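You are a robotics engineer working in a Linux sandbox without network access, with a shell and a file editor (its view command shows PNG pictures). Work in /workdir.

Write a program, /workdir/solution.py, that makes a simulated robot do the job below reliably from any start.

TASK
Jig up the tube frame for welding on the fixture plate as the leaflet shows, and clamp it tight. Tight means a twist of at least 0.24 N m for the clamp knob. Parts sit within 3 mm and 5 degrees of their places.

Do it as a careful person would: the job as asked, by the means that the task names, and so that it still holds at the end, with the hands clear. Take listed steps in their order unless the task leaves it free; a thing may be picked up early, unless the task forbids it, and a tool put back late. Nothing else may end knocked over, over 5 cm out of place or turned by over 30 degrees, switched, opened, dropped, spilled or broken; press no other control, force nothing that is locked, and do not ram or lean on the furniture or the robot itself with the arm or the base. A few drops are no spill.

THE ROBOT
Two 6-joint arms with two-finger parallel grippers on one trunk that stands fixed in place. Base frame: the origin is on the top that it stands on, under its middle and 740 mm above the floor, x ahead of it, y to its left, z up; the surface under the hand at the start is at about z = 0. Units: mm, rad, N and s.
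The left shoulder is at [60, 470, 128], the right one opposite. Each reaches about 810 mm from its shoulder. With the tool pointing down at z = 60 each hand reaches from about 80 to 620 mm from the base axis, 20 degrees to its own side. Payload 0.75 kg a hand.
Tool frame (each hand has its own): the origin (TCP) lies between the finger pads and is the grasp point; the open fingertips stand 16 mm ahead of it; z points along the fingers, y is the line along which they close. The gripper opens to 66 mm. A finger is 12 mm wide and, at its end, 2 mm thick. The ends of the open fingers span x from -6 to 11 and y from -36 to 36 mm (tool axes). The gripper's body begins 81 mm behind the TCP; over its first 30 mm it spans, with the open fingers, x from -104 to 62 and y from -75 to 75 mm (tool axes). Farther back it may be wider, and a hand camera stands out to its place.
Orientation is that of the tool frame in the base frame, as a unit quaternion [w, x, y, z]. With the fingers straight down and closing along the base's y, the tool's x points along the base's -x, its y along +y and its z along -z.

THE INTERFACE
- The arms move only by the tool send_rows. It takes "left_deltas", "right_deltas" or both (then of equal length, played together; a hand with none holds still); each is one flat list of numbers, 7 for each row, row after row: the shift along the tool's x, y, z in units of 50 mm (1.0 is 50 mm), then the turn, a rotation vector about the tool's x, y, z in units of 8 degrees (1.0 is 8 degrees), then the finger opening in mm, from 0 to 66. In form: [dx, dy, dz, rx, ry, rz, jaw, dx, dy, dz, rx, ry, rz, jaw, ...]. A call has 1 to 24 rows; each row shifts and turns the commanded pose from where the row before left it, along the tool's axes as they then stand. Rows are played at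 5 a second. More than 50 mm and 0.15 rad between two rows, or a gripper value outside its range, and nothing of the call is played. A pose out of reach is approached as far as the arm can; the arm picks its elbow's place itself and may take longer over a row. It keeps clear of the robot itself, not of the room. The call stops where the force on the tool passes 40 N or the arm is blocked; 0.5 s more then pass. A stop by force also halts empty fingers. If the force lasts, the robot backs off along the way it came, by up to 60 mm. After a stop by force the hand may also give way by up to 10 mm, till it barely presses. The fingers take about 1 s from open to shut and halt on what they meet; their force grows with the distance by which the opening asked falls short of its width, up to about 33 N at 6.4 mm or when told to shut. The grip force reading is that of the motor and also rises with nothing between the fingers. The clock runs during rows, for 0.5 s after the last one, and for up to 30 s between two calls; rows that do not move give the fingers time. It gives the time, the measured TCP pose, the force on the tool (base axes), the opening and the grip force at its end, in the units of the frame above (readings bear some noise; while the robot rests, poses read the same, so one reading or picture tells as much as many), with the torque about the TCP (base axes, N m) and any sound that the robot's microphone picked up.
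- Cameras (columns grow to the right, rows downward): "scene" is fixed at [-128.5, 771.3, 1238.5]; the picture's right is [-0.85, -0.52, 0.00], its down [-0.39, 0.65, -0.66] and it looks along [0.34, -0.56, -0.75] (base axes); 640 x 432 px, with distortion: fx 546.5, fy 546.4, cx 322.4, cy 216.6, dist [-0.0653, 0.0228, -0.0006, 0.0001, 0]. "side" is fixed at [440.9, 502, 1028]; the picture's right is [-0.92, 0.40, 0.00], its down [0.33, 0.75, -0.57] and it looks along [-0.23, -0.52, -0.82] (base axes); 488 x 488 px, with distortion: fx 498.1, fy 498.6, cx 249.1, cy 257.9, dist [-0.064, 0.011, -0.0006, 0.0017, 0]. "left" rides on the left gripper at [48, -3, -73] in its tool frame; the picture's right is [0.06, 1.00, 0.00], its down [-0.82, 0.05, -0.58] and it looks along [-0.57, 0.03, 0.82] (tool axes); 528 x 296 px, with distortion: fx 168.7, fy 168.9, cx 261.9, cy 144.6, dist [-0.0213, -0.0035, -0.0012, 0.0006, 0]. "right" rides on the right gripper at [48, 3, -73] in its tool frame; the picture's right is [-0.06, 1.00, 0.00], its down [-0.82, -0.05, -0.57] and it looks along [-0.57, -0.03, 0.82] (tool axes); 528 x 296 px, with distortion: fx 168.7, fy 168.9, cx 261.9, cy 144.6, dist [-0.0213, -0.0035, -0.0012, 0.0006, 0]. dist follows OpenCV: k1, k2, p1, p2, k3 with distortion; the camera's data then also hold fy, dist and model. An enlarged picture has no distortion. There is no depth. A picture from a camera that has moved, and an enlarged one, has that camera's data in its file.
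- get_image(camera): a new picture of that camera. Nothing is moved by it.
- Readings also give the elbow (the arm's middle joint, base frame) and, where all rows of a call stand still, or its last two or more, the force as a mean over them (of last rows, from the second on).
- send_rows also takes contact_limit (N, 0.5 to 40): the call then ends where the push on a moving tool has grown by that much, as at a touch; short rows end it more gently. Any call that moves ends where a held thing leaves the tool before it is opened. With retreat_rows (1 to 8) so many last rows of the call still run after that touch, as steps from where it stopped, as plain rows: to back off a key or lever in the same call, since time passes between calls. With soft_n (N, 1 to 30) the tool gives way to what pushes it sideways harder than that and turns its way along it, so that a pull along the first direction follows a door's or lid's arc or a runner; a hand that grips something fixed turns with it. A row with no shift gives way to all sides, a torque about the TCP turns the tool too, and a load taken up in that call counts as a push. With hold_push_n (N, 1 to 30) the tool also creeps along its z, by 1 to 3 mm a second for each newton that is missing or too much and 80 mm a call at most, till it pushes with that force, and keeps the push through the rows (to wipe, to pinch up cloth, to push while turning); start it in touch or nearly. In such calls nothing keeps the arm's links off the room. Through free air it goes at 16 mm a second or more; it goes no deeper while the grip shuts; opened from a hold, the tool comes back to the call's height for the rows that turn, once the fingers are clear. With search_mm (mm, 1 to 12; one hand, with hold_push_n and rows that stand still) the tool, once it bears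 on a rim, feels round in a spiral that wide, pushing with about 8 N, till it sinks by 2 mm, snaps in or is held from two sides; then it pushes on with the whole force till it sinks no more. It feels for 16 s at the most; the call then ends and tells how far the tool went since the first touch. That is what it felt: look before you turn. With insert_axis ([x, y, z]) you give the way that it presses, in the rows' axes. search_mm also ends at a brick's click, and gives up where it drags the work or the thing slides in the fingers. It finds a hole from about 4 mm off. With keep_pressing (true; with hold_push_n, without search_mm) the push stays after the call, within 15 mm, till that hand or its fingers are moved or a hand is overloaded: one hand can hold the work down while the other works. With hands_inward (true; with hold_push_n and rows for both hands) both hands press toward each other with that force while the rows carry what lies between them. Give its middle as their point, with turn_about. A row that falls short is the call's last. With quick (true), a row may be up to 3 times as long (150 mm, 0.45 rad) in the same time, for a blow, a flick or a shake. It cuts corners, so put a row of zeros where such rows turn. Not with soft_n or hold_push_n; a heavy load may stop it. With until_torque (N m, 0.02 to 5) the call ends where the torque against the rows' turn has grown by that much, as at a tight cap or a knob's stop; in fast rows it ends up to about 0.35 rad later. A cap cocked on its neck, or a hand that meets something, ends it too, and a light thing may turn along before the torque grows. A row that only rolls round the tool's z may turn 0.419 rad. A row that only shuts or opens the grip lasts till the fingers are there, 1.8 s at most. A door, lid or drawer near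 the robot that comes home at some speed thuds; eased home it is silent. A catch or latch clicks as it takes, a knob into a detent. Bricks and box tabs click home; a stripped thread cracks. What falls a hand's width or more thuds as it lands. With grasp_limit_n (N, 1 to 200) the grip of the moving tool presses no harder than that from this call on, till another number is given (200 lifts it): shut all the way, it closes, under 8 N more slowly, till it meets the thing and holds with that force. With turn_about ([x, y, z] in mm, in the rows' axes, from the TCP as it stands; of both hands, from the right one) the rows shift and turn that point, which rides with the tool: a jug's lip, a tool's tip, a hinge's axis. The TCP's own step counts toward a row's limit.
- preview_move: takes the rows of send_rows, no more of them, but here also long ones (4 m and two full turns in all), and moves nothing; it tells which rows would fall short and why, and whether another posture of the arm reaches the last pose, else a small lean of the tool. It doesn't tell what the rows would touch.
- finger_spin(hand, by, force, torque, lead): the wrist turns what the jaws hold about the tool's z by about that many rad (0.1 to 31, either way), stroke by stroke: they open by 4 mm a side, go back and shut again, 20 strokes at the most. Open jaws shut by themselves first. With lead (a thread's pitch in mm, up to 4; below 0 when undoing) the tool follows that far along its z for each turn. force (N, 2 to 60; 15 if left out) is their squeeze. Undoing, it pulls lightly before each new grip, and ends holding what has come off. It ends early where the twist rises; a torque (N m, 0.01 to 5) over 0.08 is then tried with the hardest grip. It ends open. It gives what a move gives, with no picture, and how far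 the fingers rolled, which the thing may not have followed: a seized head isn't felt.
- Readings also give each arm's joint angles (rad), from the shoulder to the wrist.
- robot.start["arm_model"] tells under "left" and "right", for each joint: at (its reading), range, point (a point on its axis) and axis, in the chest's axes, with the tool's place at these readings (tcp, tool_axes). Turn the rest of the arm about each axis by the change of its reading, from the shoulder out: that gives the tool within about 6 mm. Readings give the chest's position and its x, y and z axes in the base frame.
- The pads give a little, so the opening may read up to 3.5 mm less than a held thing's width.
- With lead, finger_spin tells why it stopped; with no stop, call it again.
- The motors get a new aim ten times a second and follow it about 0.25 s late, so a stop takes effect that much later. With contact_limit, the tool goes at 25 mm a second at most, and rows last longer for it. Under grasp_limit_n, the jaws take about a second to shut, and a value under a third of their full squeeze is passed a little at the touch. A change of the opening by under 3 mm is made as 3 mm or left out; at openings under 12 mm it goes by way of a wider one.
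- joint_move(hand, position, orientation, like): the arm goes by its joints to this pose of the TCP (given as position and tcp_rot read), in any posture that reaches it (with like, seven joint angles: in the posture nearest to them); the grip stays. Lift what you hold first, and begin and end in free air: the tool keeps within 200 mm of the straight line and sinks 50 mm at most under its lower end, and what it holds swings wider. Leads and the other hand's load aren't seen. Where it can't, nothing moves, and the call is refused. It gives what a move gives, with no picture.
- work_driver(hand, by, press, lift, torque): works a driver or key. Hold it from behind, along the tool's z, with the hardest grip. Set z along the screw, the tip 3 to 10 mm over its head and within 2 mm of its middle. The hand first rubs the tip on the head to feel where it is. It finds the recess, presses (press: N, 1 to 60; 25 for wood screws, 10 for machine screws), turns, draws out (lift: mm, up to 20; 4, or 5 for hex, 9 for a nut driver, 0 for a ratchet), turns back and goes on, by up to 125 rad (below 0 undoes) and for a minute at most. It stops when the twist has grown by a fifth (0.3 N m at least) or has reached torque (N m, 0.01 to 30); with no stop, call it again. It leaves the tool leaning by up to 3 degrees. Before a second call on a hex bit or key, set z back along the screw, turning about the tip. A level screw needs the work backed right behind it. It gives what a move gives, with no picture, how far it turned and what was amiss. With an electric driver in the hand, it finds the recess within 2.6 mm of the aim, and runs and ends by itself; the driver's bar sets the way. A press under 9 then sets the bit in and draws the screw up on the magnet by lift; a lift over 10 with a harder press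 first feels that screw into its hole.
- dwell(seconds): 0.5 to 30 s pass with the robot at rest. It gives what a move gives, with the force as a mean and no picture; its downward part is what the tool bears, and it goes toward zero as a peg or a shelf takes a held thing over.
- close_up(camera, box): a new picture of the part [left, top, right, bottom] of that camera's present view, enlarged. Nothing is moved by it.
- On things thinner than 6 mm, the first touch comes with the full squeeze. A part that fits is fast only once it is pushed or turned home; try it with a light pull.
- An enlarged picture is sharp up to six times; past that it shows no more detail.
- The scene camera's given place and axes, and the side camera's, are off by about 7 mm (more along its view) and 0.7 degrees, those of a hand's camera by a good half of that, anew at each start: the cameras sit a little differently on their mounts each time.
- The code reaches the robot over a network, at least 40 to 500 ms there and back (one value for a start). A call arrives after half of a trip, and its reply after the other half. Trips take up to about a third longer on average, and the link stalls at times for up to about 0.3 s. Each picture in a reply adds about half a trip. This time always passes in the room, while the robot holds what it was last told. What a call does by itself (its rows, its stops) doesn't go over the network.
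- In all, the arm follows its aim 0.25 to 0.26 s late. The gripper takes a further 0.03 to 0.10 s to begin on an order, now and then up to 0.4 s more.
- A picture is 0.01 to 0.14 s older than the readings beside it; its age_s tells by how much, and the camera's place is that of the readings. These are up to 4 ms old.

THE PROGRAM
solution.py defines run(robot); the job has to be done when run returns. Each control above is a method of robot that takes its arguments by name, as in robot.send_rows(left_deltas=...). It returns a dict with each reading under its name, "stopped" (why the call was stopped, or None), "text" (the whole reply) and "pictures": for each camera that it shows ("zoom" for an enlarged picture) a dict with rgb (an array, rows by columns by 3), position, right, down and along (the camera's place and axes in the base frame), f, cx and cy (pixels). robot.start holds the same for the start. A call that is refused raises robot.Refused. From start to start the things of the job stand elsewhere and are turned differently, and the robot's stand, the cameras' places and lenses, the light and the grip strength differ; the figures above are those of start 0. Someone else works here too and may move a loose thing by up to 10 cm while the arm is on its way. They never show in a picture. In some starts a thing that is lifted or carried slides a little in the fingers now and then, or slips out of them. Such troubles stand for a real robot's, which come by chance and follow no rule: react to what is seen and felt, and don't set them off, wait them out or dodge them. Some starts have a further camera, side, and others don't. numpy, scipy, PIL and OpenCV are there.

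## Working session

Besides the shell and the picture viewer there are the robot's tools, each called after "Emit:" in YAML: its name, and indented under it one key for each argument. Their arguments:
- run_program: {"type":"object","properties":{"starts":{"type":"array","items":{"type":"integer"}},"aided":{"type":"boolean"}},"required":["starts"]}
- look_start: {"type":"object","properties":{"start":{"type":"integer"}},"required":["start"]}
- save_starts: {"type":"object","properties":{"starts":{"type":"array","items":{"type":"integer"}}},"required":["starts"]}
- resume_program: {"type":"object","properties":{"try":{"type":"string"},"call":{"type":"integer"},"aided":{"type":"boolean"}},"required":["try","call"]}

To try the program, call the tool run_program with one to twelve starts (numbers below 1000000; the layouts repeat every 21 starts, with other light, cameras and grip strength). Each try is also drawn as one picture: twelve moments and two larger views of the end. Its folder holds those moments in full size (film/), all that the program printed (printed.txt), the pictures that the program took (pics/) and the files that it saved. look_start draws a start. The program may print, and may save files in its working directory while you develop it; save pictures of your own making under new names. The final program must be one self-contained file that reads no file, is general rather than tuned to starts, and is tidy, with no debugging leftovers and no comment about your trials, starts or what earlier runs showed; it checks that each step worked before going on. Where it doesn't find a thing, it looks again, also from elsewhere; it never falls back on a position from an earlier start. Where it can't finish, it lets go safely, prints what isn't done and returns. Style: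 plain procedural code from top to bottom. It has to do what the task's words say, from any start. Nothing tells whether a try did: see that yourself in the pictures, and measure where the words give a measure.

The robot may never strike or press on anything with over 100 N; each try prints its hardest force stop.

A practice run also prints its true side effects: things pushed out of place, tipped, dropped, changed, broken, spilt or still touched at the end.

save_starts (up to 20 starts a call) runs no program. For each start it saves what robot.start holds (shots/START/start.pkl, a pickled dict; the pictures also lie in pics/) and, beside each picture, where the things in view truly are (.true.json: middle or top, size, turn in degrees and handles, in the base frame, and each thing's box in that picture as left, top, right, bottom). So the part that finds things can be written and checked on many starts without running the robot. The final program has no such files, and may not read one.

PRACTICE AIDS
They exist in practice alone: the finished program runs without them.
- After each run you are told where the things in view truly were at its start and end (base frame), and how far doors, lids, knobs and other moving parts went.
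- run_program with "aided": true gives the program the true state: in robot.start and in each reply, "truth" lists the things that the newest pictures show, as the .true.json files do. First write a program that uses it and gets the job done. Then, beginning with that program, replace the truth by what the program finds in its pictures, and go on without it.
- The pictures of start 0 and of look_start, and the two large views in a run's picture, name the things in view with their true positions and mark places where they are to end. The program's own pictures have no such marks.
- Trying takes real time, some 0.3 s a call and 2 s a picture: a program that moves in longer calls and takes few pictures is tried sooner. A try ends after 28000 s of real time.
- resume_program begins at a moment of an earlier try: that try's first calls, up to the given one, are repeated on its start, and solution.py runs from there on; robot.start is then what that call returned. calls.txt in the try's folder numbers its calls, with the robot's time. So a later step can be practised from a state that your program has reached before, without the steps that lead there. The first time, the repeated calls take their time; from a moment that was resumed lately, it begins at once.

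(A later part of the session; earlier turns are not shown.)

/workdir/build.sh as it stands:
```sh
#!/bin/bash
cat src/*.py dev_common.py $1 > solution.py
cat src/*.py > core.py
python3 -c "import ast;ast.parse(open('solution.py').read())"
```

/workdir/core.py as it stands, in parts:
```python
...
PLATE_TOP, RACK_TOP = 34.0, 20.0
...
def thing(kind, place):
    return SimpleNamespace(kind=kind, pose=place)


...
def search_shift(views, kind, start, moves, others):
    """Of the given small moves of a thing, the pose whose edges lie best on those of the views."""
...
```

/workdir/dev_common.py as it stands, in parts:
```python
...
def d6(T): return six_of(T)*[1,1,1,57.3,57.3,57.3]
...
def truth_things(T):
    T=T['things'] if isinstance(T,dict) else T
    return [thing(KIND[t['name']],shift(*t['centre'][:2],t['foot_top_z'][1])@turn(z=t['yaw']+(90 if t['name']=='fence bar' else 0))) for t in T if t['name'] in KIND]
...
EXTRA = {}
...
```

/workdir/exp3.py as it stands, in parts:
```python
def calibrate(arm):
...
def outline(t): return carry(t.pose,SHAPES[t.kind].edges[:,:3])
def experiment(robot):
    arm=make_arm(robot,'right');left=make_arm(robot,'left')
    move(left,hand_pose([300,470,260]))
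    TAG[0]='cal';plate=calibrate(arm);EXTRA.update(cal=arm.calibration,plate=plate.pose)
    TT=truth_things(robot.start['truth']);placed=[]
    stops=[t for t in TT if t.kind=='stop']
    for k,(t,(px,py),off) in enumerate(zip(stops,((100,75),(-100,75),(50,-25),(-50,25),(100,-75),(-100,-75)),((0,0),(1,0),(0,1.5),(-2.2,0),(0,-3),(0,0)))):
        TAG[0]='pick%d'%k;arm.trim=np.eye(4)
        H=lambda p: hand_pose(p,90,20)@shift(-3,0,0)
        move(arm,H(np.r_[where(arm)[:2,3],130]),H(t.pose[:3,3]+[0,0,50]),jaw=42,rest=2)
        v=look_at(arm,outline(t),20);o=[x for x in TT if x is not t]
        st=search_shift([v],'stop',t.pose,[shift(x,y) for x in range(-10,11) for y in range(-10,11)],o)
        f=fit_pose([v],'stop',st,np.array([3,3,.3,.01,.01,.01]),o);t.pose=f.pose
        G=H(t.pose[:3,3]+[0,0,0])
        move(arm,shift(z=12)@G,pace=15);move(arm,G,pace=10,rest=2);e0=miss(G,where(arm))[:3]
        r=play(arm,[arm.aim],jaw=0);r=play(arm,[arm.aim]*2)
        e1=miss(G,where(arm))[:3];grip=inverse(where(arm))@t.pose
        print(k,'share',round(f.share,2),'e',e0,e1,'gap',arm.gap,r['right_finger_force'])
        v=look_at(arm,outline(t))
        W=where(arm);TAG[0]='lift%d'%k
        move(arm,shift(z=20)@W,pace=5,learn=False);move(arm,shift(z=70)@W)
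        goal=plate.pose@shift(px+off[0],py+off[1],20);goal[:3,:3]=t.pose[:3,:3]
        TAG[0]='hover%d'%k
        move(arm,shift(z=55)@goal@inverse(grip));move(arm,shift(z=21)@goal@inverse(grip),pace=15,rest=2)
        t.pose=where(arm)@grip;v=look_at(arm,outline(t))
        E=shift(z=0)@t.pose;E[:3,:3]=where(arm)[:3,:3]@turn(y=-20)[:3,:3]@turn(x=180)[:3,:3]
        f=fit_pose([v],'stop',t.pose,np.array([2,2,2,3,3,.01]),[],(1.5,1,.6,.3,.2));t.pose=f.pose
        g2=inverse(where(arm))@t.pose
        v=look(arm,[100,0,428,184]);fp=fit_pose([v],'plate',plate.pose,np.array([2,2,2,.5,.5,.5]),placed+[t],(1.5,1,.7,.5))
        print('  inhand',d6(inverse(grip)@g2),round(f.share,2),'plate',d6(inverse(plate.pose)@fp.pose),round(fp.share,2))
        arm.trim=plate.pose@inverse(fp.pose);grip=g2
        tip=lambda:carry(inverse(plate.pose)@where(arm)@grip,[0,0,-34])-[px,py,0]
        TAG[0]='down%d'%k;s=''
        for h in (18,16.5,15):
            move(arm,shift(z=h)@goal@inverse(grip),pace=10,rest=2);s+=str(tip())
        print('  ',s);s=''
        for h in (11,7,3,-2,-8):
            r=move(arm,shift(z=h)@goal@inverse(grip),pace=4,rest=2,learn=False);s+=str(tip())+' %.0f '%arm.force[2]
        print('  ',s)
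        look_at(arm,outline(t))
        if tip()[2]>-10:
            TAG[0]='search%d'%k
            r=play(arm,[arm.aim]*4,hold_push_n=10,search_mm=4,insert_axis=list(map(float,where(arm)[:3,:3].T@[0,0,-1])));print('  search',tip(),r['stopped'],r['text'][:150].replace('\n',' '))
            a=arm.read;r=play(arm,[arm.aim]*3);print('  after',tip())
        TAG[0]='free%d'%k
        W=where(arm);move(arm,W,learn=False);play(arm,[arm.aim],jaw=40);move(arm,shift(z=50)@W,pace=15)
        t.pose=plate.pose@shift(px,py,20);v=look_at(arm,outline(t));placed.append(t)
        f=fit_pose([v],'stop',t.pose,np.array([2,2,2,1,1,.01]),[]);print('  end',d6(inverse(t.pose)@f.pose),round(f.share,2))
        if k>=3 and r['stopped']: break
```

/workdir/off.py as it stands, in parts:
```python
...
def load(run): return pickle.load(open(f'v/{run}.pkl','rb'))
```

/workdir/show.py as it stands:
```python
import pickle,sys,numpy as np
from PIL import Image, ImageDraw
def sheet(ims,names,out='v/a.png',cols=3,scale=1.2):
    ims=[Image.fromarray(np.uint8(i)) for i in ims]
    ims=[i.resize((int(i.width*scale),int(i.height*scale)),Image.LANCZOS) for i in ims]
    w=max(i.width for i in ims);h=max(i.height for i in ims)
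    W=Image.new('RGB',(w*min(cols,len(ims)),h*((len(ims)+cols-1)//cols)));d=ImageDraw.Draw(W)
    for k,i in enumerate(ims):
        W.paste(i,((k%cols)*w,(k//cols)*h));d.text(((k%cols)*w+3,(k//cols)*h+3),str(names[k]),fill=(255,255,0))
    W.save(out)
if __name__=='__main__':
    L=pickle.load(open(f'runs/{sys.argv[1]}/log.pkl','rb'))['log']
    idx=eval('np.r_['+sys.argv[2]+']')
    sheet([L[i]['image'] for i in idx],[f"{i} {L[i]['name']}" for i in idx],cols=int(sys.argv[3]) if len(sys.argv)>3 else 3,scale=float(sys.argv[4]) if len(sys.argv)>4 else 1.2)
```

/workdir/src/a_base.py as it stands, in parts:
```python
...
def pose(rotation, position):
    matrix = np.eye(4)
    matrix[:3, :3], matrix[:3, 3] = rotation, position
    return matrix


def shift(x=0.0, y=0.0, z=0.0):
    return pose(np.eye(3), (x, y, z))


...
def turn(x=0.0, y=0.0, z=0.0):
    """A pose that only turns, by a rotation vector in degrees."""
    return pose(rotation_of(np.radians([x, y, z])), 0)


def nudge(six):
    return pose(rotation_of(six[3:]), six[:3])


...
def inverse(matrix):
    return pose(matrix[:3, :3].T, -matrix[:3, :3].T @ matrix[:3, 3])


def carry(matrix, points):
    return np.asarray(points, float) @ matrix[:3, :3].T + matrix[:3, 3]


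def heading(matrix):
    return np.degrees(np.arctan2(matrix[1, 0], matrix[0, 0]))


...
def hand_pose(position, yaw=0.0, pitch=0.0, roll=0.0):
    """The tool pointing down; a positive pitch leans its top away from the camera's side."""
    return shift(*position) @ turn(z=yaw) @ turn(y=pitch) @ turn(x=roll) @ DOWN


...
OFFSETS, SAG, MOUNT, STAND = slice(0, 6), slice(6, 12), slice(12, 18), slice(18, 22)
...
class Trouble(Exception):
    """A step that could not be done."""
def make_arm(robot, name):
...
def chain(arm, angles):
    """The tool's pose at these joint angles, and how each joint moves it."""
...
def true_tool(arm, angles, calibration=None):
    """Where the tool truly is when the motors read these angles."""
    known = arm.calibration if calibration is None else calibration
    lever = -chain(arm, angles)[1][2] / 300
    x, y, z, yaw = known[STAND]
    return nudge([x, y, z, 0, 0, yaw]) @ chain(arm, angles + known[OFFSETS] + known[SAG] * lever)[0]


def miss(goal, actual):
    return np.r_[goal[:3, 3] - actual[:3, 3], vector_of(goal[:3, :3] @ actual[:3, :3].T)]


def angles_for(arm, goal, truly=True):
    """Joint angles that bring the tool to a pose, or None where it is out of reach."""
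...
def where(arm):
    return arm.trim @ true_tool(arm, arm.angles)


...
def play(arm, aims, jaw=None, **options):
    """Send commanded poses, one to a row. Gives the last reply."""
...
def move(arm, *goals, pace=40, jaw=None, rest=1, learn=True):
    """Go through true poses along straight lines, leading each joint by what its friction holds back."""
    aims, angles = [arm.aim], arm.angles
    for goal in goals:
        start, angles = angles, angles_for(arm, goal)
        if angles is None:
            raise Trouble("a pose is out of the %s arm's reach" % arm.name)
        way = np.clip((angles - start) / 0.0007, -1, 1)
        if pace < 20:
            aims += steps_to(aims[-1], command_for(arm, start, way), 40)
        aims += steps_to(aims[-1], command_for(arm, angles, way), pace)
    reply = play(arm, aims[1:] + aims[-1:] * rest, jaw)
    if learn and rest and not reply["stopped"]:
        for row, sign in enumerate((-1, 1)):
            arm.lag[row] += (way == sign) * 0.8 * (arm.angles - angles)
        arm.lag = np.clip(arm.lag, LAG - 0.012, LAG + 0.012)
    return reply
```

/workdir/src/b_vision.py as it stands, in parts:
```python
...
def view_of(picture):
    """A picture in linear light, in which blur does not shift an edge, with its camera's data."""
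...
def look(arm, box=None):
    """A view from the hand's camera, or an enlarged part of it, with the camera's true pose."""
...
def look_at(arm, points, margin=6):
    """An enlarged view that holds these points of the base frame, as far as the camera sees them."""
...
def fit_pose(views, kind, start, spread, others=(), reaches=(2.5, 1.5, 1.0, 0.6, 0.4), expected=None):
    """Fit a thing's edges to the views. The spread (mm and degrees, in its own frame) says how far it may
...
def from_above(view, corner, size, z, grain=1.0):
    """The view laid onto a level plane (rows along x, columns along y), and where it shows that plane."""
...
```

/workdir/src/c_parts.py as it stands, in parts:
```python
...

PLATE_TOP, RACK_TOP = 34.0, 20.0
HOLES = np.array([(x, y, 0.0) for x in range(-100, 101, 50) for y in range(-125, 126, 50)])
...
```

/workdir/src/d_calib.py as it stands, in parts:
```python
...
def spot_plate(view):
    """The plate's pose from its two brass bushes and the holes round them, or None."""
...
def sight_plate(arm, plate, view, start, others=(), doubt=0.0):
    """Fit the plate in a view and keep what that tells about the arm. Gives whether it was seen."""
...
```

```bash
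cd /workdir && sed -i 's/PLATE_TOP, RACK_TOP = 34.0, 20.0/PLATE_TOP, RACK_TOP = 32.0, 20.0/' src/c_parts.py && sed -i 's/(way == sign) \* 0.8/(way == sign) * 0.4/' src/a_base.py && python3 - <<'E'
s=open('exp3.py').read()
head=s[:s.index("def experiment")]
open('exp_head.py','w').write(head)
open('exp4.py','w').write(head+'''
def experiment(robot):
    arm=make_arm(robot,'right');left=make_arm(robot,'left')
    move(left,hand_pose([300,470,260]))
    TAG[0]='cal';plate=calibrate(arm);EXTRA.update(cal=arm.calibration,plate=plate.pose)
    TT=truth_things(robot.start['truth']);placed=[]
    t=[t for t in TT if t.kind=='stop'][0];px,py=50,-25
    H=lambda p: hand_pose(p,90,20)@shift(-3,0,0)
    move(arm,H(np.r_[where(arm)[:2,3],130]),H(t.pose[:3,3]+[0,0,50]),jaw=42,rest=2)
    v=look_at(arm,outline(t),20);o=[x for x in TT if x is not t]
    st=search_shift([v],'stop',t.pose,[shift(x,y) for x in range(-10,11) for y in range(-10,11)],o)
    f=fit_pose([v],'stop',st,np.array([3,3,.3,.01,.01,.01]),o);t.pose=f.pose
    G=H(t.pose[:3,3]+[0,0,0])
    move(arm,shift(z=12)@G,pace=15);move(arm,G,pace=10,rest=2)
    r=play(arm,[arm.aim],jaw=0);grip=inverse(where(arm))@t.pose;W=where(arm)
    move(arm,shift(z=20)@W,pace=5,learn=False);move(arm,shift(z=70)@W)
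    R=t.pose[:3,:3]
    np.set_printoptions(precision=1)
    for k,off in enumerate(((0,0),(1.5,0),(0,1.5),(-2,0),(0,-2),(2.5,0),(0,2.5),(-3,0),(0,-3),(3,3),(-3,3))):
        if arm.gap<15: print('lost');break
        goal=plate.pose@shift(px+off[0],py+off[1],20);goal[:3,:3]=R
        TAG[0]='hover%d'%k
        move(arm,shift(z=45)@goal@inverse(grip));move(arm,shift(z=24)@goal@inverse(grip),pace=15,rest=2)
        t.pose=where(arm)@grip;v=look_at(arm,outline(t))
        f=fit_pose([v],'stop',t.pose,np.array([2,2,2,3,3,.01]),[],(1.5,1,.6,.3,.2));t.pose=f.pose
        g2=inverse(where(arm))@t.pose
        v=look(arm,[100,0,428,184]);fp=fit_pose([v],'plate',plate.pose,np.array([2,2,2,.5,.5,.5]),placed+[t],(1.5,1,.7,.5))
        print(k,off,'inhand',d6(inverse(grip)@g2),'plate',d6(inverse(plate.pose)@fp.pose)[:3])
        arm.trim=plate.pose@inverse(fp.pose)@arm.trim;grip=g2
        tip=lambda:carry(inverse(plate.pose)@where(arm)@grip,[0,0,-34])-[px,py,0]
        TAG[0]='down%d'%k;s=''
        move(arm,shift(z=15)@goal@inverse(grip),pace=5,rest=2);s+=str(tip())
        for h in (6,-2):
            r=move(arm,shift(z=h)@goal@inverse(grip),pace=4,rest=2,learn=False);s+=str(tip())+' %.0f '%arm.force[2]
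        if tip()[2]>-5:
            look_at(arm,outline(t));A=arm.aim
            if k%2:
                play(arm,[shift(*(rad*np.array([np.cos(a),np.sin(a)])))@A for rad in (3,5) for a in np.arange(8)*np.pi/4]+[A]);s+=' wiggle '+str(tip())
            else:
                r=play(arm,[arm.aim]*4,hold_push_n=10,search_mm=4,insert_axis=list(map(float,where(arm)[:3,:3].T@[0,0,-1])));s+=' search '+str(tip());EXTRA['text%d'%k]=r['text']
                print(r['text'][:200].replace('\\n',' '))
                play(arm,[arm.aim]*3);s+=str(tip())+str(arm.force)
        print('  ',s)
        W=where(arm);move(arm,shift(z=20)@W,pace=5,learn=False)
''')
E
./build.sh exp4.py
```

```text
(no output)
```

Emit:
run_program:
  starts: [6]
  aided: true

```text
start 6: the program ran to its end; ended at 154 s after 113 calls; force stops 0; side effects: jig stop0 is still touched; picture: runs/009_start6/film.png
truly, at the start (base frame, mm): round stop middle [424.0, -433.0, 23.0], turned -90.0 degrees; round stop middle [424.0, -490.0, 23.0], turned -90.0 degrees; round stop middle [424.0, -547.0, 23.0], turned -90.0 degrees; round stop middle [479.0, -433.0, 23.0], turned -90.0 degrees; round stop middle [479.0, -490.0, 23.0], turned -90.0 degrees; round stop middle [479.0, -547.0, 23.0], turned -90.0 degrees; fence bar middle [304.0, -434.0, 20.0], turned -90.0 degrees; fence bar middle [304.0, -491.0, 20.0], turned -90.0 degrees; long tube middle [309.0, 0.0, 13.0], turned -4.0 degrees; long tube middle [309.0, 54.0, 13.0], turned 0.0 degrees; short tube middle [228.0, 104.0, 13.0], turned -4.0 degrees; short tube middle [421.0, 134.0, 13.0], turned -2.0 degrees; short tube middle [160.0, 172.0, 13.0], turned 1.0 degrees; clamp strap middle [452.0, -44.0, 5.0], turned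 -89.0 degrees; clamp strap middle [471.0, -238.0, 5.0], turned -79.0 degrees; clamp knob middle [259.0, -554.0, 41.0], turned -90.0 degrees
truly, at the end (base frame, mm): round stop middle [348.0, -222.0, 62.0], turned -128.0 degrees; round stop middle [424.0, -490.0, 23.0], turned -90.0 degrees; round stop middle [424.0, -547.0, 23.0], turned -90.0 degrees; round stop middle [479.0, -433.0, 23.0], turned -90.0 degrees; round stop middle [479.0, -490.0, 23.0], turned -90.0 degrees; round stop middle [479.0, -547.0, 23.0], turned -90.0 degrees; fence bar middle [304.0, -434.0, 20.0], turned -90.0 degrees; fence bar middle [304.0, -491.0, 20.0], turned -90.0 degrees; long tube middle [309.0, 0.0, 13.0], turned -4.0 degrees; long tube middle [309.0, 54.0, 13.0], turned 0.0 degrees; short tube middle [228.0, 104.0, 13.0], turned -4.0 degrees; short tube middle [421.0, 134.0, 13.0], turned -2.0 degrees; short tube middle [160.0, 172.0, 13.0], turned 1.0 degrees; clamp strap middle [452.0, -44.0, 5.0], turned -89.0 degrees; clamp strap middle [471.0, -238.0, 5.0], turned -79.0 degrees; clamp knob middle [259.0, -554.0, 41.0], turned -90.0 degrees
0 (0, 0) inhand [-0.1 -1.1 -0.4  1.8  1.9 -0. ] plate [0.  0.  0.3]
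   [-0.4 -0.2  0.2][ 0.9  0.9 -7.8] 4 [  1.    0.8 -14.6] 11 
1 (1.5, 0) inhand [ 0.1 -0.1  0.6 -0.7 -0.2  0. ] plate [0.  0.1 0. ]
   [0.  0.8 0.8][ 0.8  0.7 -7.6] 2 [  0.8   0.5 -14.2] 12 
2 (0, 1.5) inhand [ 0.4 -0.2 -0.2 -0.3 -0.1  0. ] plate [-0.1 -0.3 -0.2]
   [0.8 0.7 2. ][ 0.5  0.6 -7.5] 3 [ -0.2   0.4 -14.5] 8 
3 (-2, 0) inhand [-0.2  0.2 -0.  -0.4 -0.3 -0. ] plate [0.  0.1 0.1]
   [-1.6 -0.8  0.3][-0.9 -0.8 -1.3] 19 [  0.6   0.  -14.8] 6 
4 (0, -2) inhand [-0.1  0.1  0.7 -0.5  0.2  0. ] plate [-0.1  0.1 -0. ]
   [ 0.1 -1.6  0.2][ 0.2  1.1 -2.3] 16 [ 0.6  5.9 -6.5] 16 
5 (2.5, 0) inhand [ 1.6 -0.9  0.1  0.1  0.2  0. ] plate [-0.2  0.   0.1]
   [3.  0.2 2.1][ 2.7  0.1 -3.1] 12 [ 0.4  4.1 -9.7] 12 
6 (0, 2.5) inhand [-0.3  0.2  0.9 -0.4  0.7 -0. ] plate [ 0.   0.1 -0. ]
   [0.4 2.4 1.2][ 0.7  1.9 -6.7] 7 [  0.2   6.1 -10.3] 10 
7 (-3, 0) inhand [-0.1 -0.   0.5 -0.1  0.  -0. ] plate [ 0.2 -0.2 -0.1]
   [-3.  -0.5  1. ][-1.6  1.4 -5. ] 8 [-0.3  5.2 -9. ] 12 
8 (0, -3) inhand [-0.1  0.2  0.3 -0.4  0.4  0. ] plate [0.1 0.  0.1]
   [ 0.4 -2.7  1.5][ 0.9 -0.4 -5.5] 13 [ 1.5  2.5 -8.6] 14 
9 (3, 3) inhand [-0.2  0.  -0.2 -0.6 -0.6  0. ] plate [-0.2  0.2 -0.2]
   [2.9 3.1 1.3][ 2.9  2.6 -7.4] 2 [  3.6   3.8 -10.3] 10 
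10 (-3, 3) inhand [-0.5  0.3 -0.1 -0.1 -0.5  0. ] plate [ 0.2 -0.2  0.2]
   [-2.3  3.   1.6][-2.7  3.6 -8.3] 3 [ -2.2   4.9 -12. ] 10
```

```bash
cd /workdir && python3 show.py 009_start6 9,15,17,19,21,25,29,18,30 3 0.9; python3 - <<'E'
from off import *
D=pickle.load(open('runs/009_start6/log.pkl','rb'))
for c in D['calls']:
    if c['tag'] in('down3','down4','down9'):
        print(c['tag'],c['true'][:3,3],d6(c['true']@inverse(hand_pose([0,0,0],90,20)))[3:],c['r']['right_force'],c['r']['right_finger_gap'])
E
```

```text
down3 [ 345.53 -215.34   65.91] [-1.44  0.24 -0.14] [1.0, 1.5, 2.9] 22.9
down3 [ 345.99 -215.35   64.23] [-1.4  -0.17  0.14] [3.2, 5.2, 19.3] 22.9
down3 [ 347.45 -214.68   50.82] [-1.12 -0.17 -0.17] [3.1, 2.7, 6.0] 22.9
down3 [ 348.16 -213.95   70.05] [-1.13  0.   -0.1 ] [0.0, -0.5, -7.2] 22.9
down4 [ 347.27 -216.32   65.11] [-1.31 -0.03 -0.  ] [1.2, 1.4, 2.6] 22.9
down4 [ 347.04 -213.78   62.66] [-1.   -0.54  0.39] [0.0, 5.6, 15.5] 22.9
down4 [ 346.85 -209.56   58.49] [-0.04 -1.46  0.49] [-0.4, 8.8, 15.8] 22.9
down4 [ 347.61 -208.75   77.48] [-0.1  -1.44  0.52] [-0.1, -0.8, -6.0] 22.9
down9 [ 350.51 -210.69   64.44] [-2.18 -1.56 -0.21] [1.5, 1.6, 3.7] 22.9
down9 [ 350.54 -211.17   55.75] [-2.21 -1.55  0.04] [1.0, 1.7, 2.0] 22.9
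down9 [ 351.03 -210.14   52.87] [-1.76 -1.98 -0.05] [0.0, 2.3, 10.4] 22.9
down9 [ 350.76 -210.32   71.39] [-1.88 -1.76 -0.01] [-0.2, -1.3, -7.3] 22.9
```

View /workdir/v/a.png

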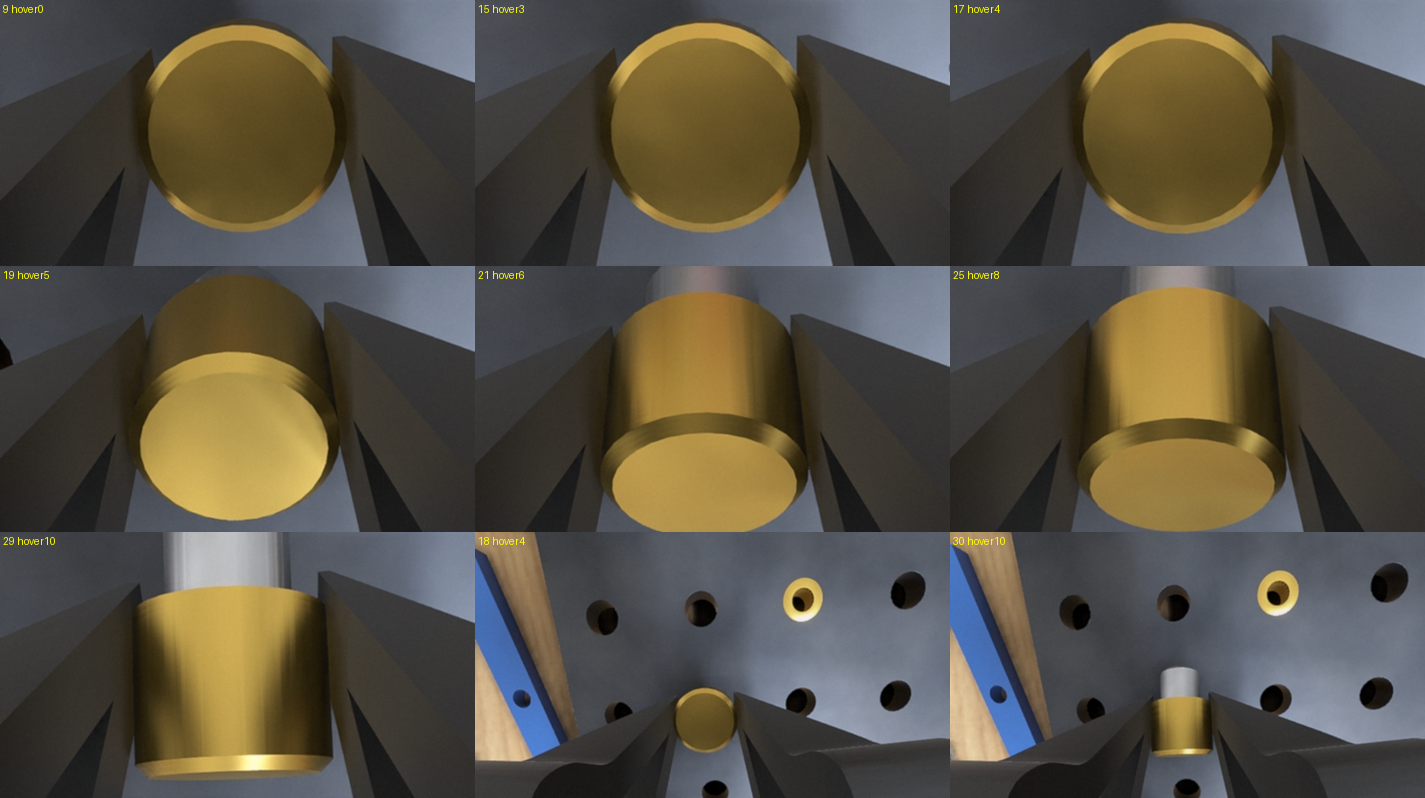

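```bash
cd /workdir
cat > an9.py <<'E'
from off import *
D=pickle.load(open('runs/009_start6/log.pkl','rb'));arm=make_arm(SimpleNamespace(start=D['extra']),'right')
def ik(T,q):
    for i in range(10):
        M,J=chain(arm,q);q=q+np.linalg.solve(J,miss(T,M))
    return q
A=[];W=[]
for c in D['calls']:
    if c['tag'][:4] in('down','hove'):
        q=c['angles'];A.append(q-ik(c['aim'],q));W.append(np.r_[c['r'].get('right_mean force',c['r']['right_force']),c['r']['right_moment']]);J=chain(arm,q)[1]
A=np.array(A);W=np.array(W);J[:3]/=1000
X=np.c_[A,np.ones(len(A))];C=np.linalg.lstsq(X,W,rcond=None)[0]
print('resid',(X@C-W).std(0),'of',W.std(0));print('e range',A.min(0)*1e3,A.max(0)*1e3)
print((J.T@C.T).round(1))
print(arm.axes.round(2),arm.points.round(0),arm.rest)
E
python3 an9.py
cat > an10.py <<'E'
from off import *
import json
for s in range(20):
    S=pickle.load(open(f'shots/{s}/start.pkl','rb'));import glob
    T=[];out=''
    for cam in ('right','side','scene'):
        if cam not in S['pictures']: continue
        fs=glob.glob(f'shots/{s}/**/*{cam}*.true.json',recursive=True)
        T=truth_things(json.load(open(fs[0])));k=[t for t in T if t.kind=='knob']
        if not k: continue
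        v=view_of(S['pictures'][cam]);k=k[0].pose[:3,3]
        # knob as seen
        top,seen=from_above(v,k[:2]-[35,60],[70,120],68);o=(top[...,0]>2.5*top[...,1])&(top[...,0]>8*top[...,2])&(top[...,1]>1.8*top[...,2])&(top[...,0]>.1)
        if o.sum()<400: continue
        ky=np.argwhere(o)[:,1].mean()-60
        top,seen=from_above(v,[k[0]+120,k[1]+ky-220],[200,200],0);r=np.median(np.log(top[...,0]+.004)-np.log(top[...,2]+.004),axis=0)
        g=ndimage.gaussian_filter1d(r,2,order=1);out+=' %s %d (%.2f)'%(cam,220-g.argmax(),g.max())
    print(s,k,out)
E
python3 an10.py
```

```text
resid [1.25 1.42 2.28 0.06 0.06 0.03] of [1.89 2.76 7.15 0.18 0.17 0.07]
e range [ -1.45 -18.47 -25.77 -11.49  -3.02  -1.54] [19.72 43.51  8.09  6.39 22.74 17.15]
[[ 116.5   -0.7  -14.    32.7    6.5   -8.9   -0.4]
 [-157.7   59.5   54.9   35.2 -121.2   25.9    0.6]
 [-116.    17.   130.2   49.   -26.3   56.1    0.8]
 [  30.6    5.    18.    31.9   -4.     8.8   -0. ]
 [   1.7  -24.5   49.4   11.5   52.7   22.     0.2]
 [   1.5    0.2    1.6    1.9    0.1    1.5   -0. ]]
[[ 0.    0.    1.  ]
 [-0.3   0.96  0.  ]
 [-0.3   0.96  0.  ]
 [ 0.95  0.3   0.07]
 [-0.3   0.96 -0.  ]
 [-0.01 -0.   -1.  ]] [[  60. -470.   80.]
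 [  60. -470.  128.]
 [  -6. -491.  426.]
 [ 184. -431.  440.]
 [ 279. -402.  447.]
 [ 279. -402.  342.]] [ 0.3  -0.43  1.93 -0.    1.65  0.3 ]
0 [ 251. -540.   75.]  right 48 (0.10) side 54 (0.11) scene 60 (0.09)
1 [ 260. -533.   75.]  right 71 (0.02) side 65 (0.07) scene 64 (0.07)
2 [ 238. -526.   75.]  right 68 (0.10) side 72 (0.07) scene 75 (0.07)
3 [ 212. -524.   75.]  right 101 (0.12) side 72 (0.05) scene 76 (0.07)
4 [ 257. -549.   75.]  right 33 (0.00) side 44 (0.09) scene 76 (0.07)
5 [ 248. -545.   75.]  right 60 (0.09) side 50 (0.10) scene 49 (0.09)
6 [ 259. -554.   75.]  right 24 (0.02) side 51 (0.10) scene 51 (0.09)
7 [ 233. -523.   75.]  right 92 (0.08) side 71 (0.08) scene 79 (0.07)
8 [ 214. -535.   75.]  side 61 (0.11) scene 61 (0.09)
9 [ 255. -535.   75.]  right 54 (0.05) side 62 (0.08) scene 56 (0.08)
10 [ 209. -515.   75.]  right 98 (0.10) side 77 (0.08) scene 85 (0.07)
11 [ 256. -525.   75.]  right 54 (0.05) side 69 (0.07) scene 66 (0.08)
12 [ 226. -518.   75.]  right 90 (0.10) side 76 (0.07) scene 79 (0.07)
13 [ 248. -545.   75.]  right 50 (0.10) side 49 (0.08) scene 51 (0.08)
14 [ 250. -541.   75.]  right 24 (0.04) side 54 (0.07) scene 52 (0.10)
15 [ 201. -526.   75.]  right 71 (0.10) side 69 (0.10) scene 68 (0.08)
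16 [ 265. -537.   75.]  right 38 (0.10) side 61 (0.08) scene 64 (0.07)
17 [ 237. -529.   75.]  side 70 (0.08) scene 68 (0.06)
18 [ 250. -541.   75.]  side 61 (0.07) scene 68 (0.08)
19 [ 217. -528.   75.]  right 67 (0.11) side 67 (0.09) scene 63 (0.07)
```

```bash
cd /workdir
cat >> src/d_calib.py <<'E'


# Poses from which each arm sights the plate: the tool's place from the plate's middle, then yaw, pitch and roll.
SIGHTS = {
    "right": [((-45, 0, 130), 0, 0, 0), ((0, 0, 70), 0, 25, 0), ((0, -70, 70), 90, -15, 0), ((70, -70, 70), 90, 20, 0),
              ((-60, 80, 70), -90, 20, 0), ((-60, -60, 70), 0, -25, -20), ((20, 80, 70), 0, 0, 20)],
    "left": [((-20, 170, 150), -90, -15, 0), ((0, 150, 70), -90, -25, 0), ((-50, 150, 70), -20, 0, -20),
             ((30, 170, 70), -140, -10, 15), ((0, 170, 80), -90, 0, 0), ((-70, 140, 70), 10, 10, -25)]}
HOME = {"left": hand_pose((300, 440, 240)), "right": hand_pose((300, -400, 240))}


def find_plate(arm):
    """Look for the plate from above the bench, and from elsewhere if need be."""
    for position in ((220, -215, 280), (160, -200, 280), (280, -200, 260), (220, -130, 250), (220, -300, 280)):
        move(arm, hand_pose(position), rest=2)
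        view = look(arm)
        seen = spot_plate(view)
        if seen is not None:
            plate = thing("plate", shift(*seen[:2, 3], PLATE_TOP) @ turn(z=heading(seen)))
            if sight_plate(arm, plate, view, seen, doubt=3):
                return plate
    raise Trouble("the fixture plate was not found")


def calibrate(arm, plate):
    """Sight the plate from several sides to learn where the arm's tool and camera truly are."""
    for offset, *angles in SIGHTS[arm.name]:
        goal = hand_pose(plate.pose[:3, 3] + offset, *angles)
        if angles_for(arm, goal) is not None:
            move(arm, goal, rest=2)
            if arm.sightings:
                sight_plate(arm, plate, look(arm, (100, 0, 428, 184)), plate.pose, doubt=12)
            else:
                view = look(arm)
                seen = spot_plate(view)
                if seen is not None:
                    sight_plate(arm, plate, view, seen, doubt=3)
    if len(arm.sightings) < 3:
        raise Trouble("the %s arm could not be calibrated on the plate" % arm.name)
E
cat > exp5.py <<'E'
def experiment(robot):
    arm=make_arm(robot,'right');left=make_arm(robot,'left')
    move(left,HOME['left'])
    TAG[0]='cal';plate=find_plate(arm);calibrate(arm,plate)
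    EXTRA.update(plate=plate.pose)
    TAG[0]='survey'
    for p,yaw,pitch in (((380,-200,190),0,-5),((250,-40,190),90,-10),((330,-420,200),-90,0),((330,-500,200),90,20)):
        move(arm,hand_pose(p,yaw,pitch),rest=2);look(arm)
    move(arm,HOME['right'])
    TAG[0]='call';calibrate(left,plate)
    TAG[0]='survey'
    for p,yaw,pitch in (((300,40,200),-90,5),((300,160,220),-90,5),((300,280,220),-90,5)):
        move(left,hand_pose(p,yaw,pitch),rest=2);look(left)
    for a in (arm,left):
        c=a.calibration;R=np.array([d6(inverse(plate.pose)@true_tool(a,q)@r@nudge(c[MOUNT])@s) for q,r,s,w in a.sightings])
        print(len(R),np.degrees(c[1:6]).round(1),c[12:15].round(1),c[18:].round(1),abs(R).max(0).round(1))
        EXTRA[a.name]=c
E
./build.sh exp5.py; cat > an11.py <<'E'
from off import *
S=pickle.load(open('shots/0/start.pkl','rb'))
for n in ('right','left'):
    arm=make_arm(SimpleNamespace(start=S),n)
    for c in ((330,-230),(270,-170),(300,-200),(330,-170)):
        print(n,c,[angles_for(arm,hand_pose(np.r_[c,32]+o,*a)) is not None for o,*a in SIGHTS[n]])
    print([angles_for(arm,hand_pose(*a)) is not None for a in ((((380,-200,190),0,-5),((250,-40,190),90,-10),((330,-420,200),-90,0),((330,-500,200),90,20)) if n=='right' else (((300,40,200),-90,5),((300,160,220),-90,5),((300,280,220),-90,5)))])
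E
python3 an11.py
```

```text
right (330, -230) [True, True, True, True, True, True, True]
right (270, -170) [True, True, True, True, True, True, True]
right (300, -200) [True, True, True, True, True, True, True]
right (330, -170) [True, True, True, True, True, True, True]
[True, True, True, True]
left (330, -230) [True, True, True, True, False, True]
left (270, -170) [True, True, True, True, True, True]
left (300, -200) [True, True, True, True, True, True]
left (330, -170) [True, True, True, True, True, True]
[True, True, True]
```

Emit:
run_program:
  starts: [0,3,4,9,10,15]
  aided: true

```text
start 0: the program ran to its end; ended at 86 s after 47 calls; force stops 0; side effects: none; picture: runs/010_start0/film.png
truly, at the start (base frame, mm): round stop middle [419.0, -424.0, 23.0], turned -91.0 degrees; round stop middle [418.0, -481.0, 23.0], turned -91.0 degrees; round stop middle [416.0, -538.0, 23.0], turned -91.0 degrees; round stop middle [474.0, -425.0, 23.0], turned -91.0 degrees; round stop middle [473.0, -482.0, 23.0], turned -91.0 degrees; round stop middle [471.0, -539.0, 23.0], turned -91.0 degrees; fence bar middle [299.0, -421.0, 20.0], turned -91.0 degrees; fence bar middle [298.0, -478.0, 20.0], turned -91.0 degrees; long tube middle [295.0, -5.0, 13.0], turned 0.0 degrees; long tube middle [223.0, 57.0, 13.0], turned -2.0 degrees; short tube middle [238.0, 118.0, 13.0], turned -3.0 degrees; short tube middle [391.0, 150.0, 13.0], turned 33.0 degrees; short tube middle [166.0, 172.0, 13.0], turned 6.0 degrees; clamp strap middle [453.0, -17.0, 5.0], turned -79.0 degrees; clamp strap middle [466.0, -264.0, 5.0], turned -99.0 degrees; clamp knob middle [251.0, -540.0, 41.0], turned -91.0 degrees
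truly, at the end (base frame, mm): round stop middle [419.0, -424.0, 23.0], turned -91.0 degrees; round stop middle [418.0, -481.0, 23.0], turned -91.0 degrees; round stop middle [416.0, -538.0, 23.0], turned -91.0 degrees; round stop middle [474.0, -425.0, 23.0], turned -91.0 degrees; round stop middle [473.0, -482.0, 23.0], turned -91.0 degrees; round stop middle [471.0, -539.0, 23.0], turned -91.0 degrees; fence bar middle [299.0, -421.0, 20.0], turned -91.0 degrees; fence bar middle [298.0, -478.0, 20.0], turned -91.0 degrees; long tube middle [295.0, -5.0, 13.0], turned 0.0 degrees; long tube middle [223.0, 57.0, 13.0], turned -2.0 degrees; short tube middle [238.0, 118.0, 13.0], turned -3.0 degrees; short tube middle [391.0, 150.0, 13.0], turned 33.0 degrees; short tube middle [166.0, 172.0, 13.0], turned 6.0 degrees; clamp strap middle [453.0, -17.0, 5.0], turned -79.0 degrees; clamp strap middle [466.0, -264.0, 5.0], turned -99.0 degrees; clamp knob middle [251.0, -540.0, 41.0], turned -91.0 degrees
8 [-0.4 -0.   2.7 -0.   1.4] [2.2 1.9 5. ] [  5.7 -18.7  -1.    0. ] [0.5 0.5 0.3 0.3 0.5 0.1]
6 [ 0.2 -0.3  4.3  0.6  2. ] [ 2.3  0.8 -1.8] [ 14.9 -12.8  -0.8   0.1] [0.2 0.2 0.4 0.2 0.1 0.1]

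start 3: the program ran to its end; ended at 83 s after 47 calls; force stops 0; side effects: none; picture: runs/010_start3/film.png
truly, at the start (base frame, mm): round stop middle [374.0, -400.0, 23.0], turned -88.0 degrees; round stop middle [376.0, -457.0, 23.0], turned -88.0 degrees; round stop middle [377.0, -514.0, 23.0], turned -88.0 degrees; round stop middle [429.0, -398.0, 23.0], turned -88.0 degrees; round stop middle [431.0, -455.0, 23.0], turned -88.0 degrees; round stop middle [432.0, -512.0, 23.0], turned -88.0 degrees; fence bar middle [254.0, -403.0, 20.0], turned -88.0 degrees; fence bar middle [256.0, -460.0, 20.0], turned -88.0 degrees; long tube middle [289.0, -3.0, 13.0], turned 1.0 degrees; long tube middle [286.0, 58.0, 13.0], turned -3.0 degrees; short tube middle [207.0, 113.0, 13.0], turned 3.0 degrees; short tube middle [408.0, 136.0, 13.0], turned 22.0 degrees; short tube middle [276.0, 206.0, 13.0], turned 3.0 degrees; clamp strap middle [444.0, -21.0, 5.0], turned -94.0 degrees; clamp strap middle [479.0, -271.0, 5.0], turned -92.0 degrees; clamp knob middle [212.0, -524.0, 41.0], turned -88.0 degrees
truly, at the end (base frame, mm): round stop middle [374.0, -400.0, 23.0], turned -88.0 degrees; round stop middle [376.0, -457.0, 23.0], turned -88.0 degrees; round stop middle [377.0, -514.0, 23.0], turned -88.0 degrees; round stop middle [429.0, -398.0, 23.0], turned -88.0 degrees; round stop middle [431.0, -455.0, 23.0], turned -88.0 degrees; round stop middle [432.0, -512.0, 23.0], turned -88.0 degrees; fence bar middle [254.0, -403.0, 20.0], turned -88.0 degrees; fence bar middle [256.0, -460.0, 20.0], turned -88.0 degrees; long tube middle [289.0, -3.0, 13.0], turned 1.0 degrees; long tube middle [286.0, 58.0, 13.0], turned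 -3.0 degrees; short tube middle [207.0, 113.0, 13.0], turned 3.0 degrees; short tube middle [408.0, 136.0, 13.0], turned 22.0 degrees; short tube middle [276.0, 206.0, 13.0], turned 3.0 degrees; clamp strap middle [444.0, -21.0, 5.0], turned -94.0 degrees; clamp strap middle [479.0, -271.0, 5.0], turned -92.0 degrees; clamp knob middle [212.0, -524.0, 41.0], turned -88.0 degrees
8 [-0.2 -0.3  2.3  0.6 -0.5] [-0.   2.6  6.7] [11.4 -6.9 -0.5 -0. ] [0.7 0.3 0.3 0.3 0.4 0.1]
6 [ 0.6  0.  -3.3 -0.5 -0.6] [-1.1  0.3  8.4] [-2.7 -6.1 -2.8 -0. ] [0.1 0.2 0.6 0.2 0.1 0.1]

start 4: the program ran to its end; ended at 87 s after 47 calls; force stops 0; side effects: none; picture: runs/010_start4/film.png
truly, at the start (base frame, mm): round stop middle [415.0, -420.0, 23.0], turned -87.0 degrees; round stop middle [418.0, -477.0, 23.0], turned -87.0 degrees; round stop middle [421.0, -533.0, 23.0], turned -87.0 degrees; round stop middle [470.0, -417.0, 23.0], turned -87.0 degrees; round stop middle [473.0, -473.0, 23.0], turned -87.0 degrees; round stop middle [476.0, -530.0, 23.0], turned -87.0 degrees; fence bar middle [295.0, -426.0, 20.0], turned -87.0 degrees; fence bar middle [298.0, -483.0, 20.0], turned -87.0 degrees; long tube middle [270.0, -11.0, 13.0], turned 2.0 degrees; long tube middle [278.0, 50.0, 13.0], turned 3.0 degrees; short tube middle [232.0, 105.0, 13.0], turned -3.0 degrees; short tube middle [383.0, 138.0, 13.0], turned 31.0 degrees; short tube middle [172.0, 162.0, 13.0], turned 8.0 degrees; clamp strap middle [481.0, -42.0, 5.0], turned -89.0 degrees; clamp strap middle [467.0, -234.0, 5.0], turned -98.0 degrees; clamp knob middle [257.0, -549.0, 41.0], turned -87.0 degrees
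truly, at the end (base frame, mm): round stop middle [415.0, -420.0, 23.0], turned -87.0 degrees; round stop middle [418.0, -477.0, 23.0], turned -87.0 degrees; round stop middle [421.0, -533.0, 23.0], turned -87.0 degrees; round stop middle [470.0, -417.0, 23.0], turned -87.0 degrees; round stop middle [473.0, -473.0, 23.0], turned -87.0 degrees; round stop middle [476.0, -530.0, 23.0], turned -87.0 degrees; fence bar middle [295.0, -426.0, 20.0], turned -87.0 degrees; fence bar middle [298.0, -483.0, 20.0], turned -87.0 degrees; long tube middle [270.0, -11.0, 13.0], turned 2.0 degrees; long tube middle [278.0, 50.0, 13.0], turned 3.0 degrees; short tube middle [232.0, 105.0, 13.0], turned -3.0 degrees; short tube middle [383.0, 138.0, 13.0], turned 31.0 degrees; short tube middle [172.0, 162.0, 13.0], turned 8.0 degrees; clamp strap middle [481.0, -42.0, 5.0], turned -89.0 degrees; clamp strap middle [467.0, -234.0, 5.0], turned -98.0 degrees; clamp knob middle [257.0, -549.0, 41.0], turned -87.0 degrees
8 [-0.   0.1  0.4  1.4  2.1] [ 1.7  0.7 -0.9] [0.8 0.3 0.4 0. ] [0.2 0.2 0.2 0.1 0.1 0.1]
6 [ 0.2 -0.2  0.6 -1.4 -0.6] [-3.1 -1.5  3.1] [-12.   -4.2  -1.4   0. ] [0.1 0.1 0.3 0.2 0.1 0. ]

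start 9: the program ran to its end; ended at 86 s after 47 calls; force stops 0; side effects: none; picture: runs/010_start9/film.png
truly, at the start (base frame, mm): round stop middle [421.0, -416.0, 23.0], turned -90.0 degrees; round stop middle [420.0, -473.0, 23.0], turned -90.0 degrees; round stop middle [420.0, -530.0, 23.0], turned -90.0 degrees; round stop middle [476.0, -416.0, 23.0], turned -90.0 degrees; round stop middle [475.0, -473.0, 23.0], turned -90.0 degrees; round stop middle [475.0, -530.0, 23.0], turned -90.0 degrees; fence bar middle [301.0, -415.0, 20.0], turned -90.0 degrees; fence bar middle [300.0, -472.0, 20.0], turned -90.0 degrees; long tube middle [222.0, -13.0, 13.0], turned -4.0 degrees; long tube middle [282.0, 52.0, 13.0], turned 4.0 degrees; short tube middle [241.0, 114.0, 13.0], turned 2.0 degrees; short tube middle [383.0, 141.0, 13.0], turned -1.0 degrees; short tube middle [224.0, 185.0, 13.0], turned 13.0 degrees; clamp strap middle [465.0, -42.0, 5.0], turned -90.0 degrees; clamp strap middle [474.0, -286.0, 5.0], turned -95.0 degrees; clamp knob middle [255.0, -535.0, 41.0], turned -90.0 degrees
truly, at the end (base frame, mm): round stop middle [421.0, -416.0, 23.0], turned -90.0 degrees; round stop middle [420.0, -473.0, 23.0], turned -90.0 degrees; round stop middle [420.0, -530.0, 23.0], turned -90.0 degrees; round stop middle [476.0, -416.0, 23.0], turned -90.0 degrees; round stop middle [475.0, -473.0, 23.0], turned -90.0 degrees; round stop middle [475.0, -530.0, 23.0], turned -90.0 degrees; fence bar middle [301.0, -415.0, 20.0], turned -90.0 degrees; fence bar middle [300.0, -472.0, 20.0], turned -90.0 degrees; long tube middle [222.0, -13.0, 13.0], turned -4.0 degrees; long tube middle [282.0, 52.0, 13.0], turned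 4.0 degrees; short tube middle [241.0, 114.0, 13.0], turned 2.0 degrees; short tube middle [383.0, 141.0, 13.0], turned -1.0 degrees; short tube middle [224.0, 185.0, 13.0], turned 13.0 degrees; clamp strap middle [465.0, -42.0, 5.0], turned -90.0 degrees; clamp strap middle [474.0, -286.0, 5.0], turned -95.0 degrees; clamp knob middle [255.0, -535.0, 41.0], turned -90.0 degrees
8 [0.1 0.2 0.8 1.1 2. ] [-0.6  4.8  2.4] [-1.6  1.5  1.4  0. ] [0.4 0.3 0.3 0.1 0.2 0. ]
6 [ 0.3 -1.   1.2  3.7  1.7] [-2.6  0.1 -5.5] [ 7.1  8.  -1.1  0. ] [0.2 0.1 0.2 0.1 0.2 0.1]

start 10: the program ran to its end; ended at 92 s after 47 calls; force stops 0; side effects: none; picture: runs/010_start10/film.png
truly, at the start (base frame, mm): round stop middle [384.0, -410.0, 23.0], turned -95.0 degrees; round stop middle [379.0, -466.0, 23.0], turned -95.0 degrees; round stop middle [374.0, -523.0, 23.0], turned -95.0 degrees; round stop middle [438.0, -414.0, 23.0], turned -95.0 degrees; round stop middle [434.0, -471.0, 23.0], turned -95.0 degrees; round stop middle [429.0, -528.0, 23.0], turned -95.0 degrees; fence bar middle [264.0, -399.0, 20.0], turned -95.0 degrees; fence bar middle [259.0, -456.0, 20.0], turned -95.0 degrees; long tube middle [320.0, 8.0, 13.0], turned -1.0 degrees; long tube middle [279.0, 55.0, 13.0], turned 1.0 degrees; short tube middle [233.0, 101.0, 13.0], turned -1.0 degrees; short tube middle [416.0, 132.0, 13.0], turned 12.0 degrees; short tube middle [148.0, 147.0, 13.0], turned 4.0 degrees; clamp strap middle [487.0, -30.0, 5.0], turned -84.0 degrees; clamp strap middle [464.0, -224.0, 5.0], turned -106.0 degrees; clamp knob middle [209.0, -515.0, 41.0], turned -95.0 degrees
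truly, at the end (base frame, mm): round stop middle [384.0, -410.0, 23.0], turned -95.0 degrees; round stop middle [379.0, -466.0, 23.0], turned -95.0 degrees; round stop middle [374.0, -523.0, 23.0], turned -95.0 degrees; round stop middle [438.0, -414.0, 23.0], turned -95.0 degrees; round stop middle [434.0, -471.0, 23.0], turned -95.0 degrees; round stop middle [429.0, -528.0, 23.0], turned -95.0 degrees; fence bar middle [264.0, -399.0, 20.0], turned -95.0 degrees; fence bar middle [259.0, -456.0, 20.0], turned -95.0 degrees; long tube middle [320.0, 8.0, 13.0], turned -1.0 degrees; long tube middle [279.0, 55.0, 13.0], turned 1.0 degrees; short tube middle [233.0, 101.0, 13.0], turned -1.0 degrees; short tube middle [416.0, 132.0, 13.0], turned 12.0 degrees; short tube middle [148.0, 147.0, 13.0], turned 4.0 degrees; clamp strap middle [487.0, -30.0, 5.0], turned -84.0 degrees; clamp strap middle [464.0, -224.0, 5.0], turned -106.0 degrees; clamp knob middle [209.0, -515.0, 41.0], turned -95.0 degrees
8 [-0.4  0.4  5.7 -1.4  0. ] [ 0.6  0.1 -4.4] [ 38.2 -30.5   1.   -0. ] [0.1 0.1 0.2 0.1 0.1 0. ]
6 [0.3 0.4 1.9 1.  3.4] [-0.  -1.1 -0.6] [ 36.1 -26.3   1.5   0. ] [0.3 0.1 0.2 0.2 0.1 0.1]

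start 15: the program ran to its end; ended at 94 s after 47 calls; force stops 0; side effects: none; picture: runs/010_start15/film.png
truly, at the start (base frame, mm): round stop middle [375.0, -418.0, 23.0], turned -94.0 degrees; round stop middle [371.0, -475.0, 23.0], turned -94.0 degrees; round stop middle [366.0, -532.0, 23.0], turned -94.0 degrees; round stop middle [430.0, -422.0, 23.0], turned -94.0 degrees; round stop middle [425.0, -479.0, 23.0], turned -94.0 degrees; round stop middle [421.0, -536.0, 23.0], turned -94.0 degrees; fence bar middle [255.0, -409.0, 20.0], turned -94.0 degrees; fence bar middle [251.0, -466.0, 20.0], turned -94.0 degrees; long tube middle [278.0, -4.0, 13.0], turned 7.0 degrees; long tube middle [280.0, 61.0, 13.0], turned -1.0 degrees; short tube middle [222.0, 121.0, 13.0], turned 1.0 degrees; short tube middle [389.0, 133.0, 13.0], turned 27.0 degrees; short tube middle [169.0, 176.0, 13.0], turned 2.0 degrees; clamp strap middle [475.0, -49.0, 5.0], turned -81.0 degrees; clamp strap middle [495.0, -296.0, 5.0], turned -89.0 degrees; clamp knob middle [201.0, -526.0, 41.0], turned -94.0 degrees
truly, at the end (base frame, mm): round stop middle [375.0, -418.0, 23.0], turned -94.0 degrees; round stop middle [371.0, -475.0, 23.0], turned -94.0 degrees; round stop middle [366.0, -532.0, 23.0], turned -94.0 degrees; round stop middle [430.0, -422.0, 23.0], turned -94.0 degrees; round stop middle [425.0, -479.0, 23.0], turned -94.0 degrees; round stop middle [421.0, -536.0, 23.0], turned -94.0 degrees; fence bar middle [255.0, -409.0, 20.0], turned -94.0 degrees; fence bar middle [251.0, -466.0, 20.0], turned -94.0 degrees; long tube middle [278.0, -4.0, 13.0], turned 7.0 degrees; long tube middle [280.0, 61.0, 13.0], turned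 -1.0 degrees; short tube middle [222.0, 121.0, 13.0], turned 1.0 degrees; short tube middle [389.0, 133.0, 13.0], turned 27.0 degrees; short tube middle [169.0, 176.0, 13.0], turned 2.0 degrees; clamp strap middle [475.0, -49.0, 5.0], turned -81.0 degrees; clamp strap middle [495.0, -296.0, 5.0], turned -89.0 degrees; clamp knob middle [201.0, -526.0, 41.0], turned -94.0 degrees
4 [-0.8 -0.5  2.2  3.   1.4] [ 0.7  4.1 -8.2] [20.2  4.7 -2.7  0. ] [0.3 0.3 0.3 0.3 0.6 0.1]
6 [ 0.2 -0.3 -1.7 -2.   0.1] [ 0.6  1.8 -2.5] [-54.7 -45.7   0.9   0. ] [0.1 0.2 0.2 0.  0.1 0. ]
```

```bash
cd /workdir && python3 - <<'E'
from off import *
ims=[];names=[]
for s in (0,10,15):
    L=pickle.load(open(f'runs/010_start{s}/log.pkl','rb'))['log'];S=[d for d in L if d['name']=='survey']
    for k in (0,2,5): ims.append(S[k]['image']);names.append((s,k))
L=pickle.load(open(f'runs/010_start4/log.pkl','rb'))['log'];S=[d for d in L if d['name']=='survey']
for k in (1,3,4): ims.append(S[k]['image']);names.append((4,k))
sheet(ims,names,scale=1)
E
```

```text
(no output)
```

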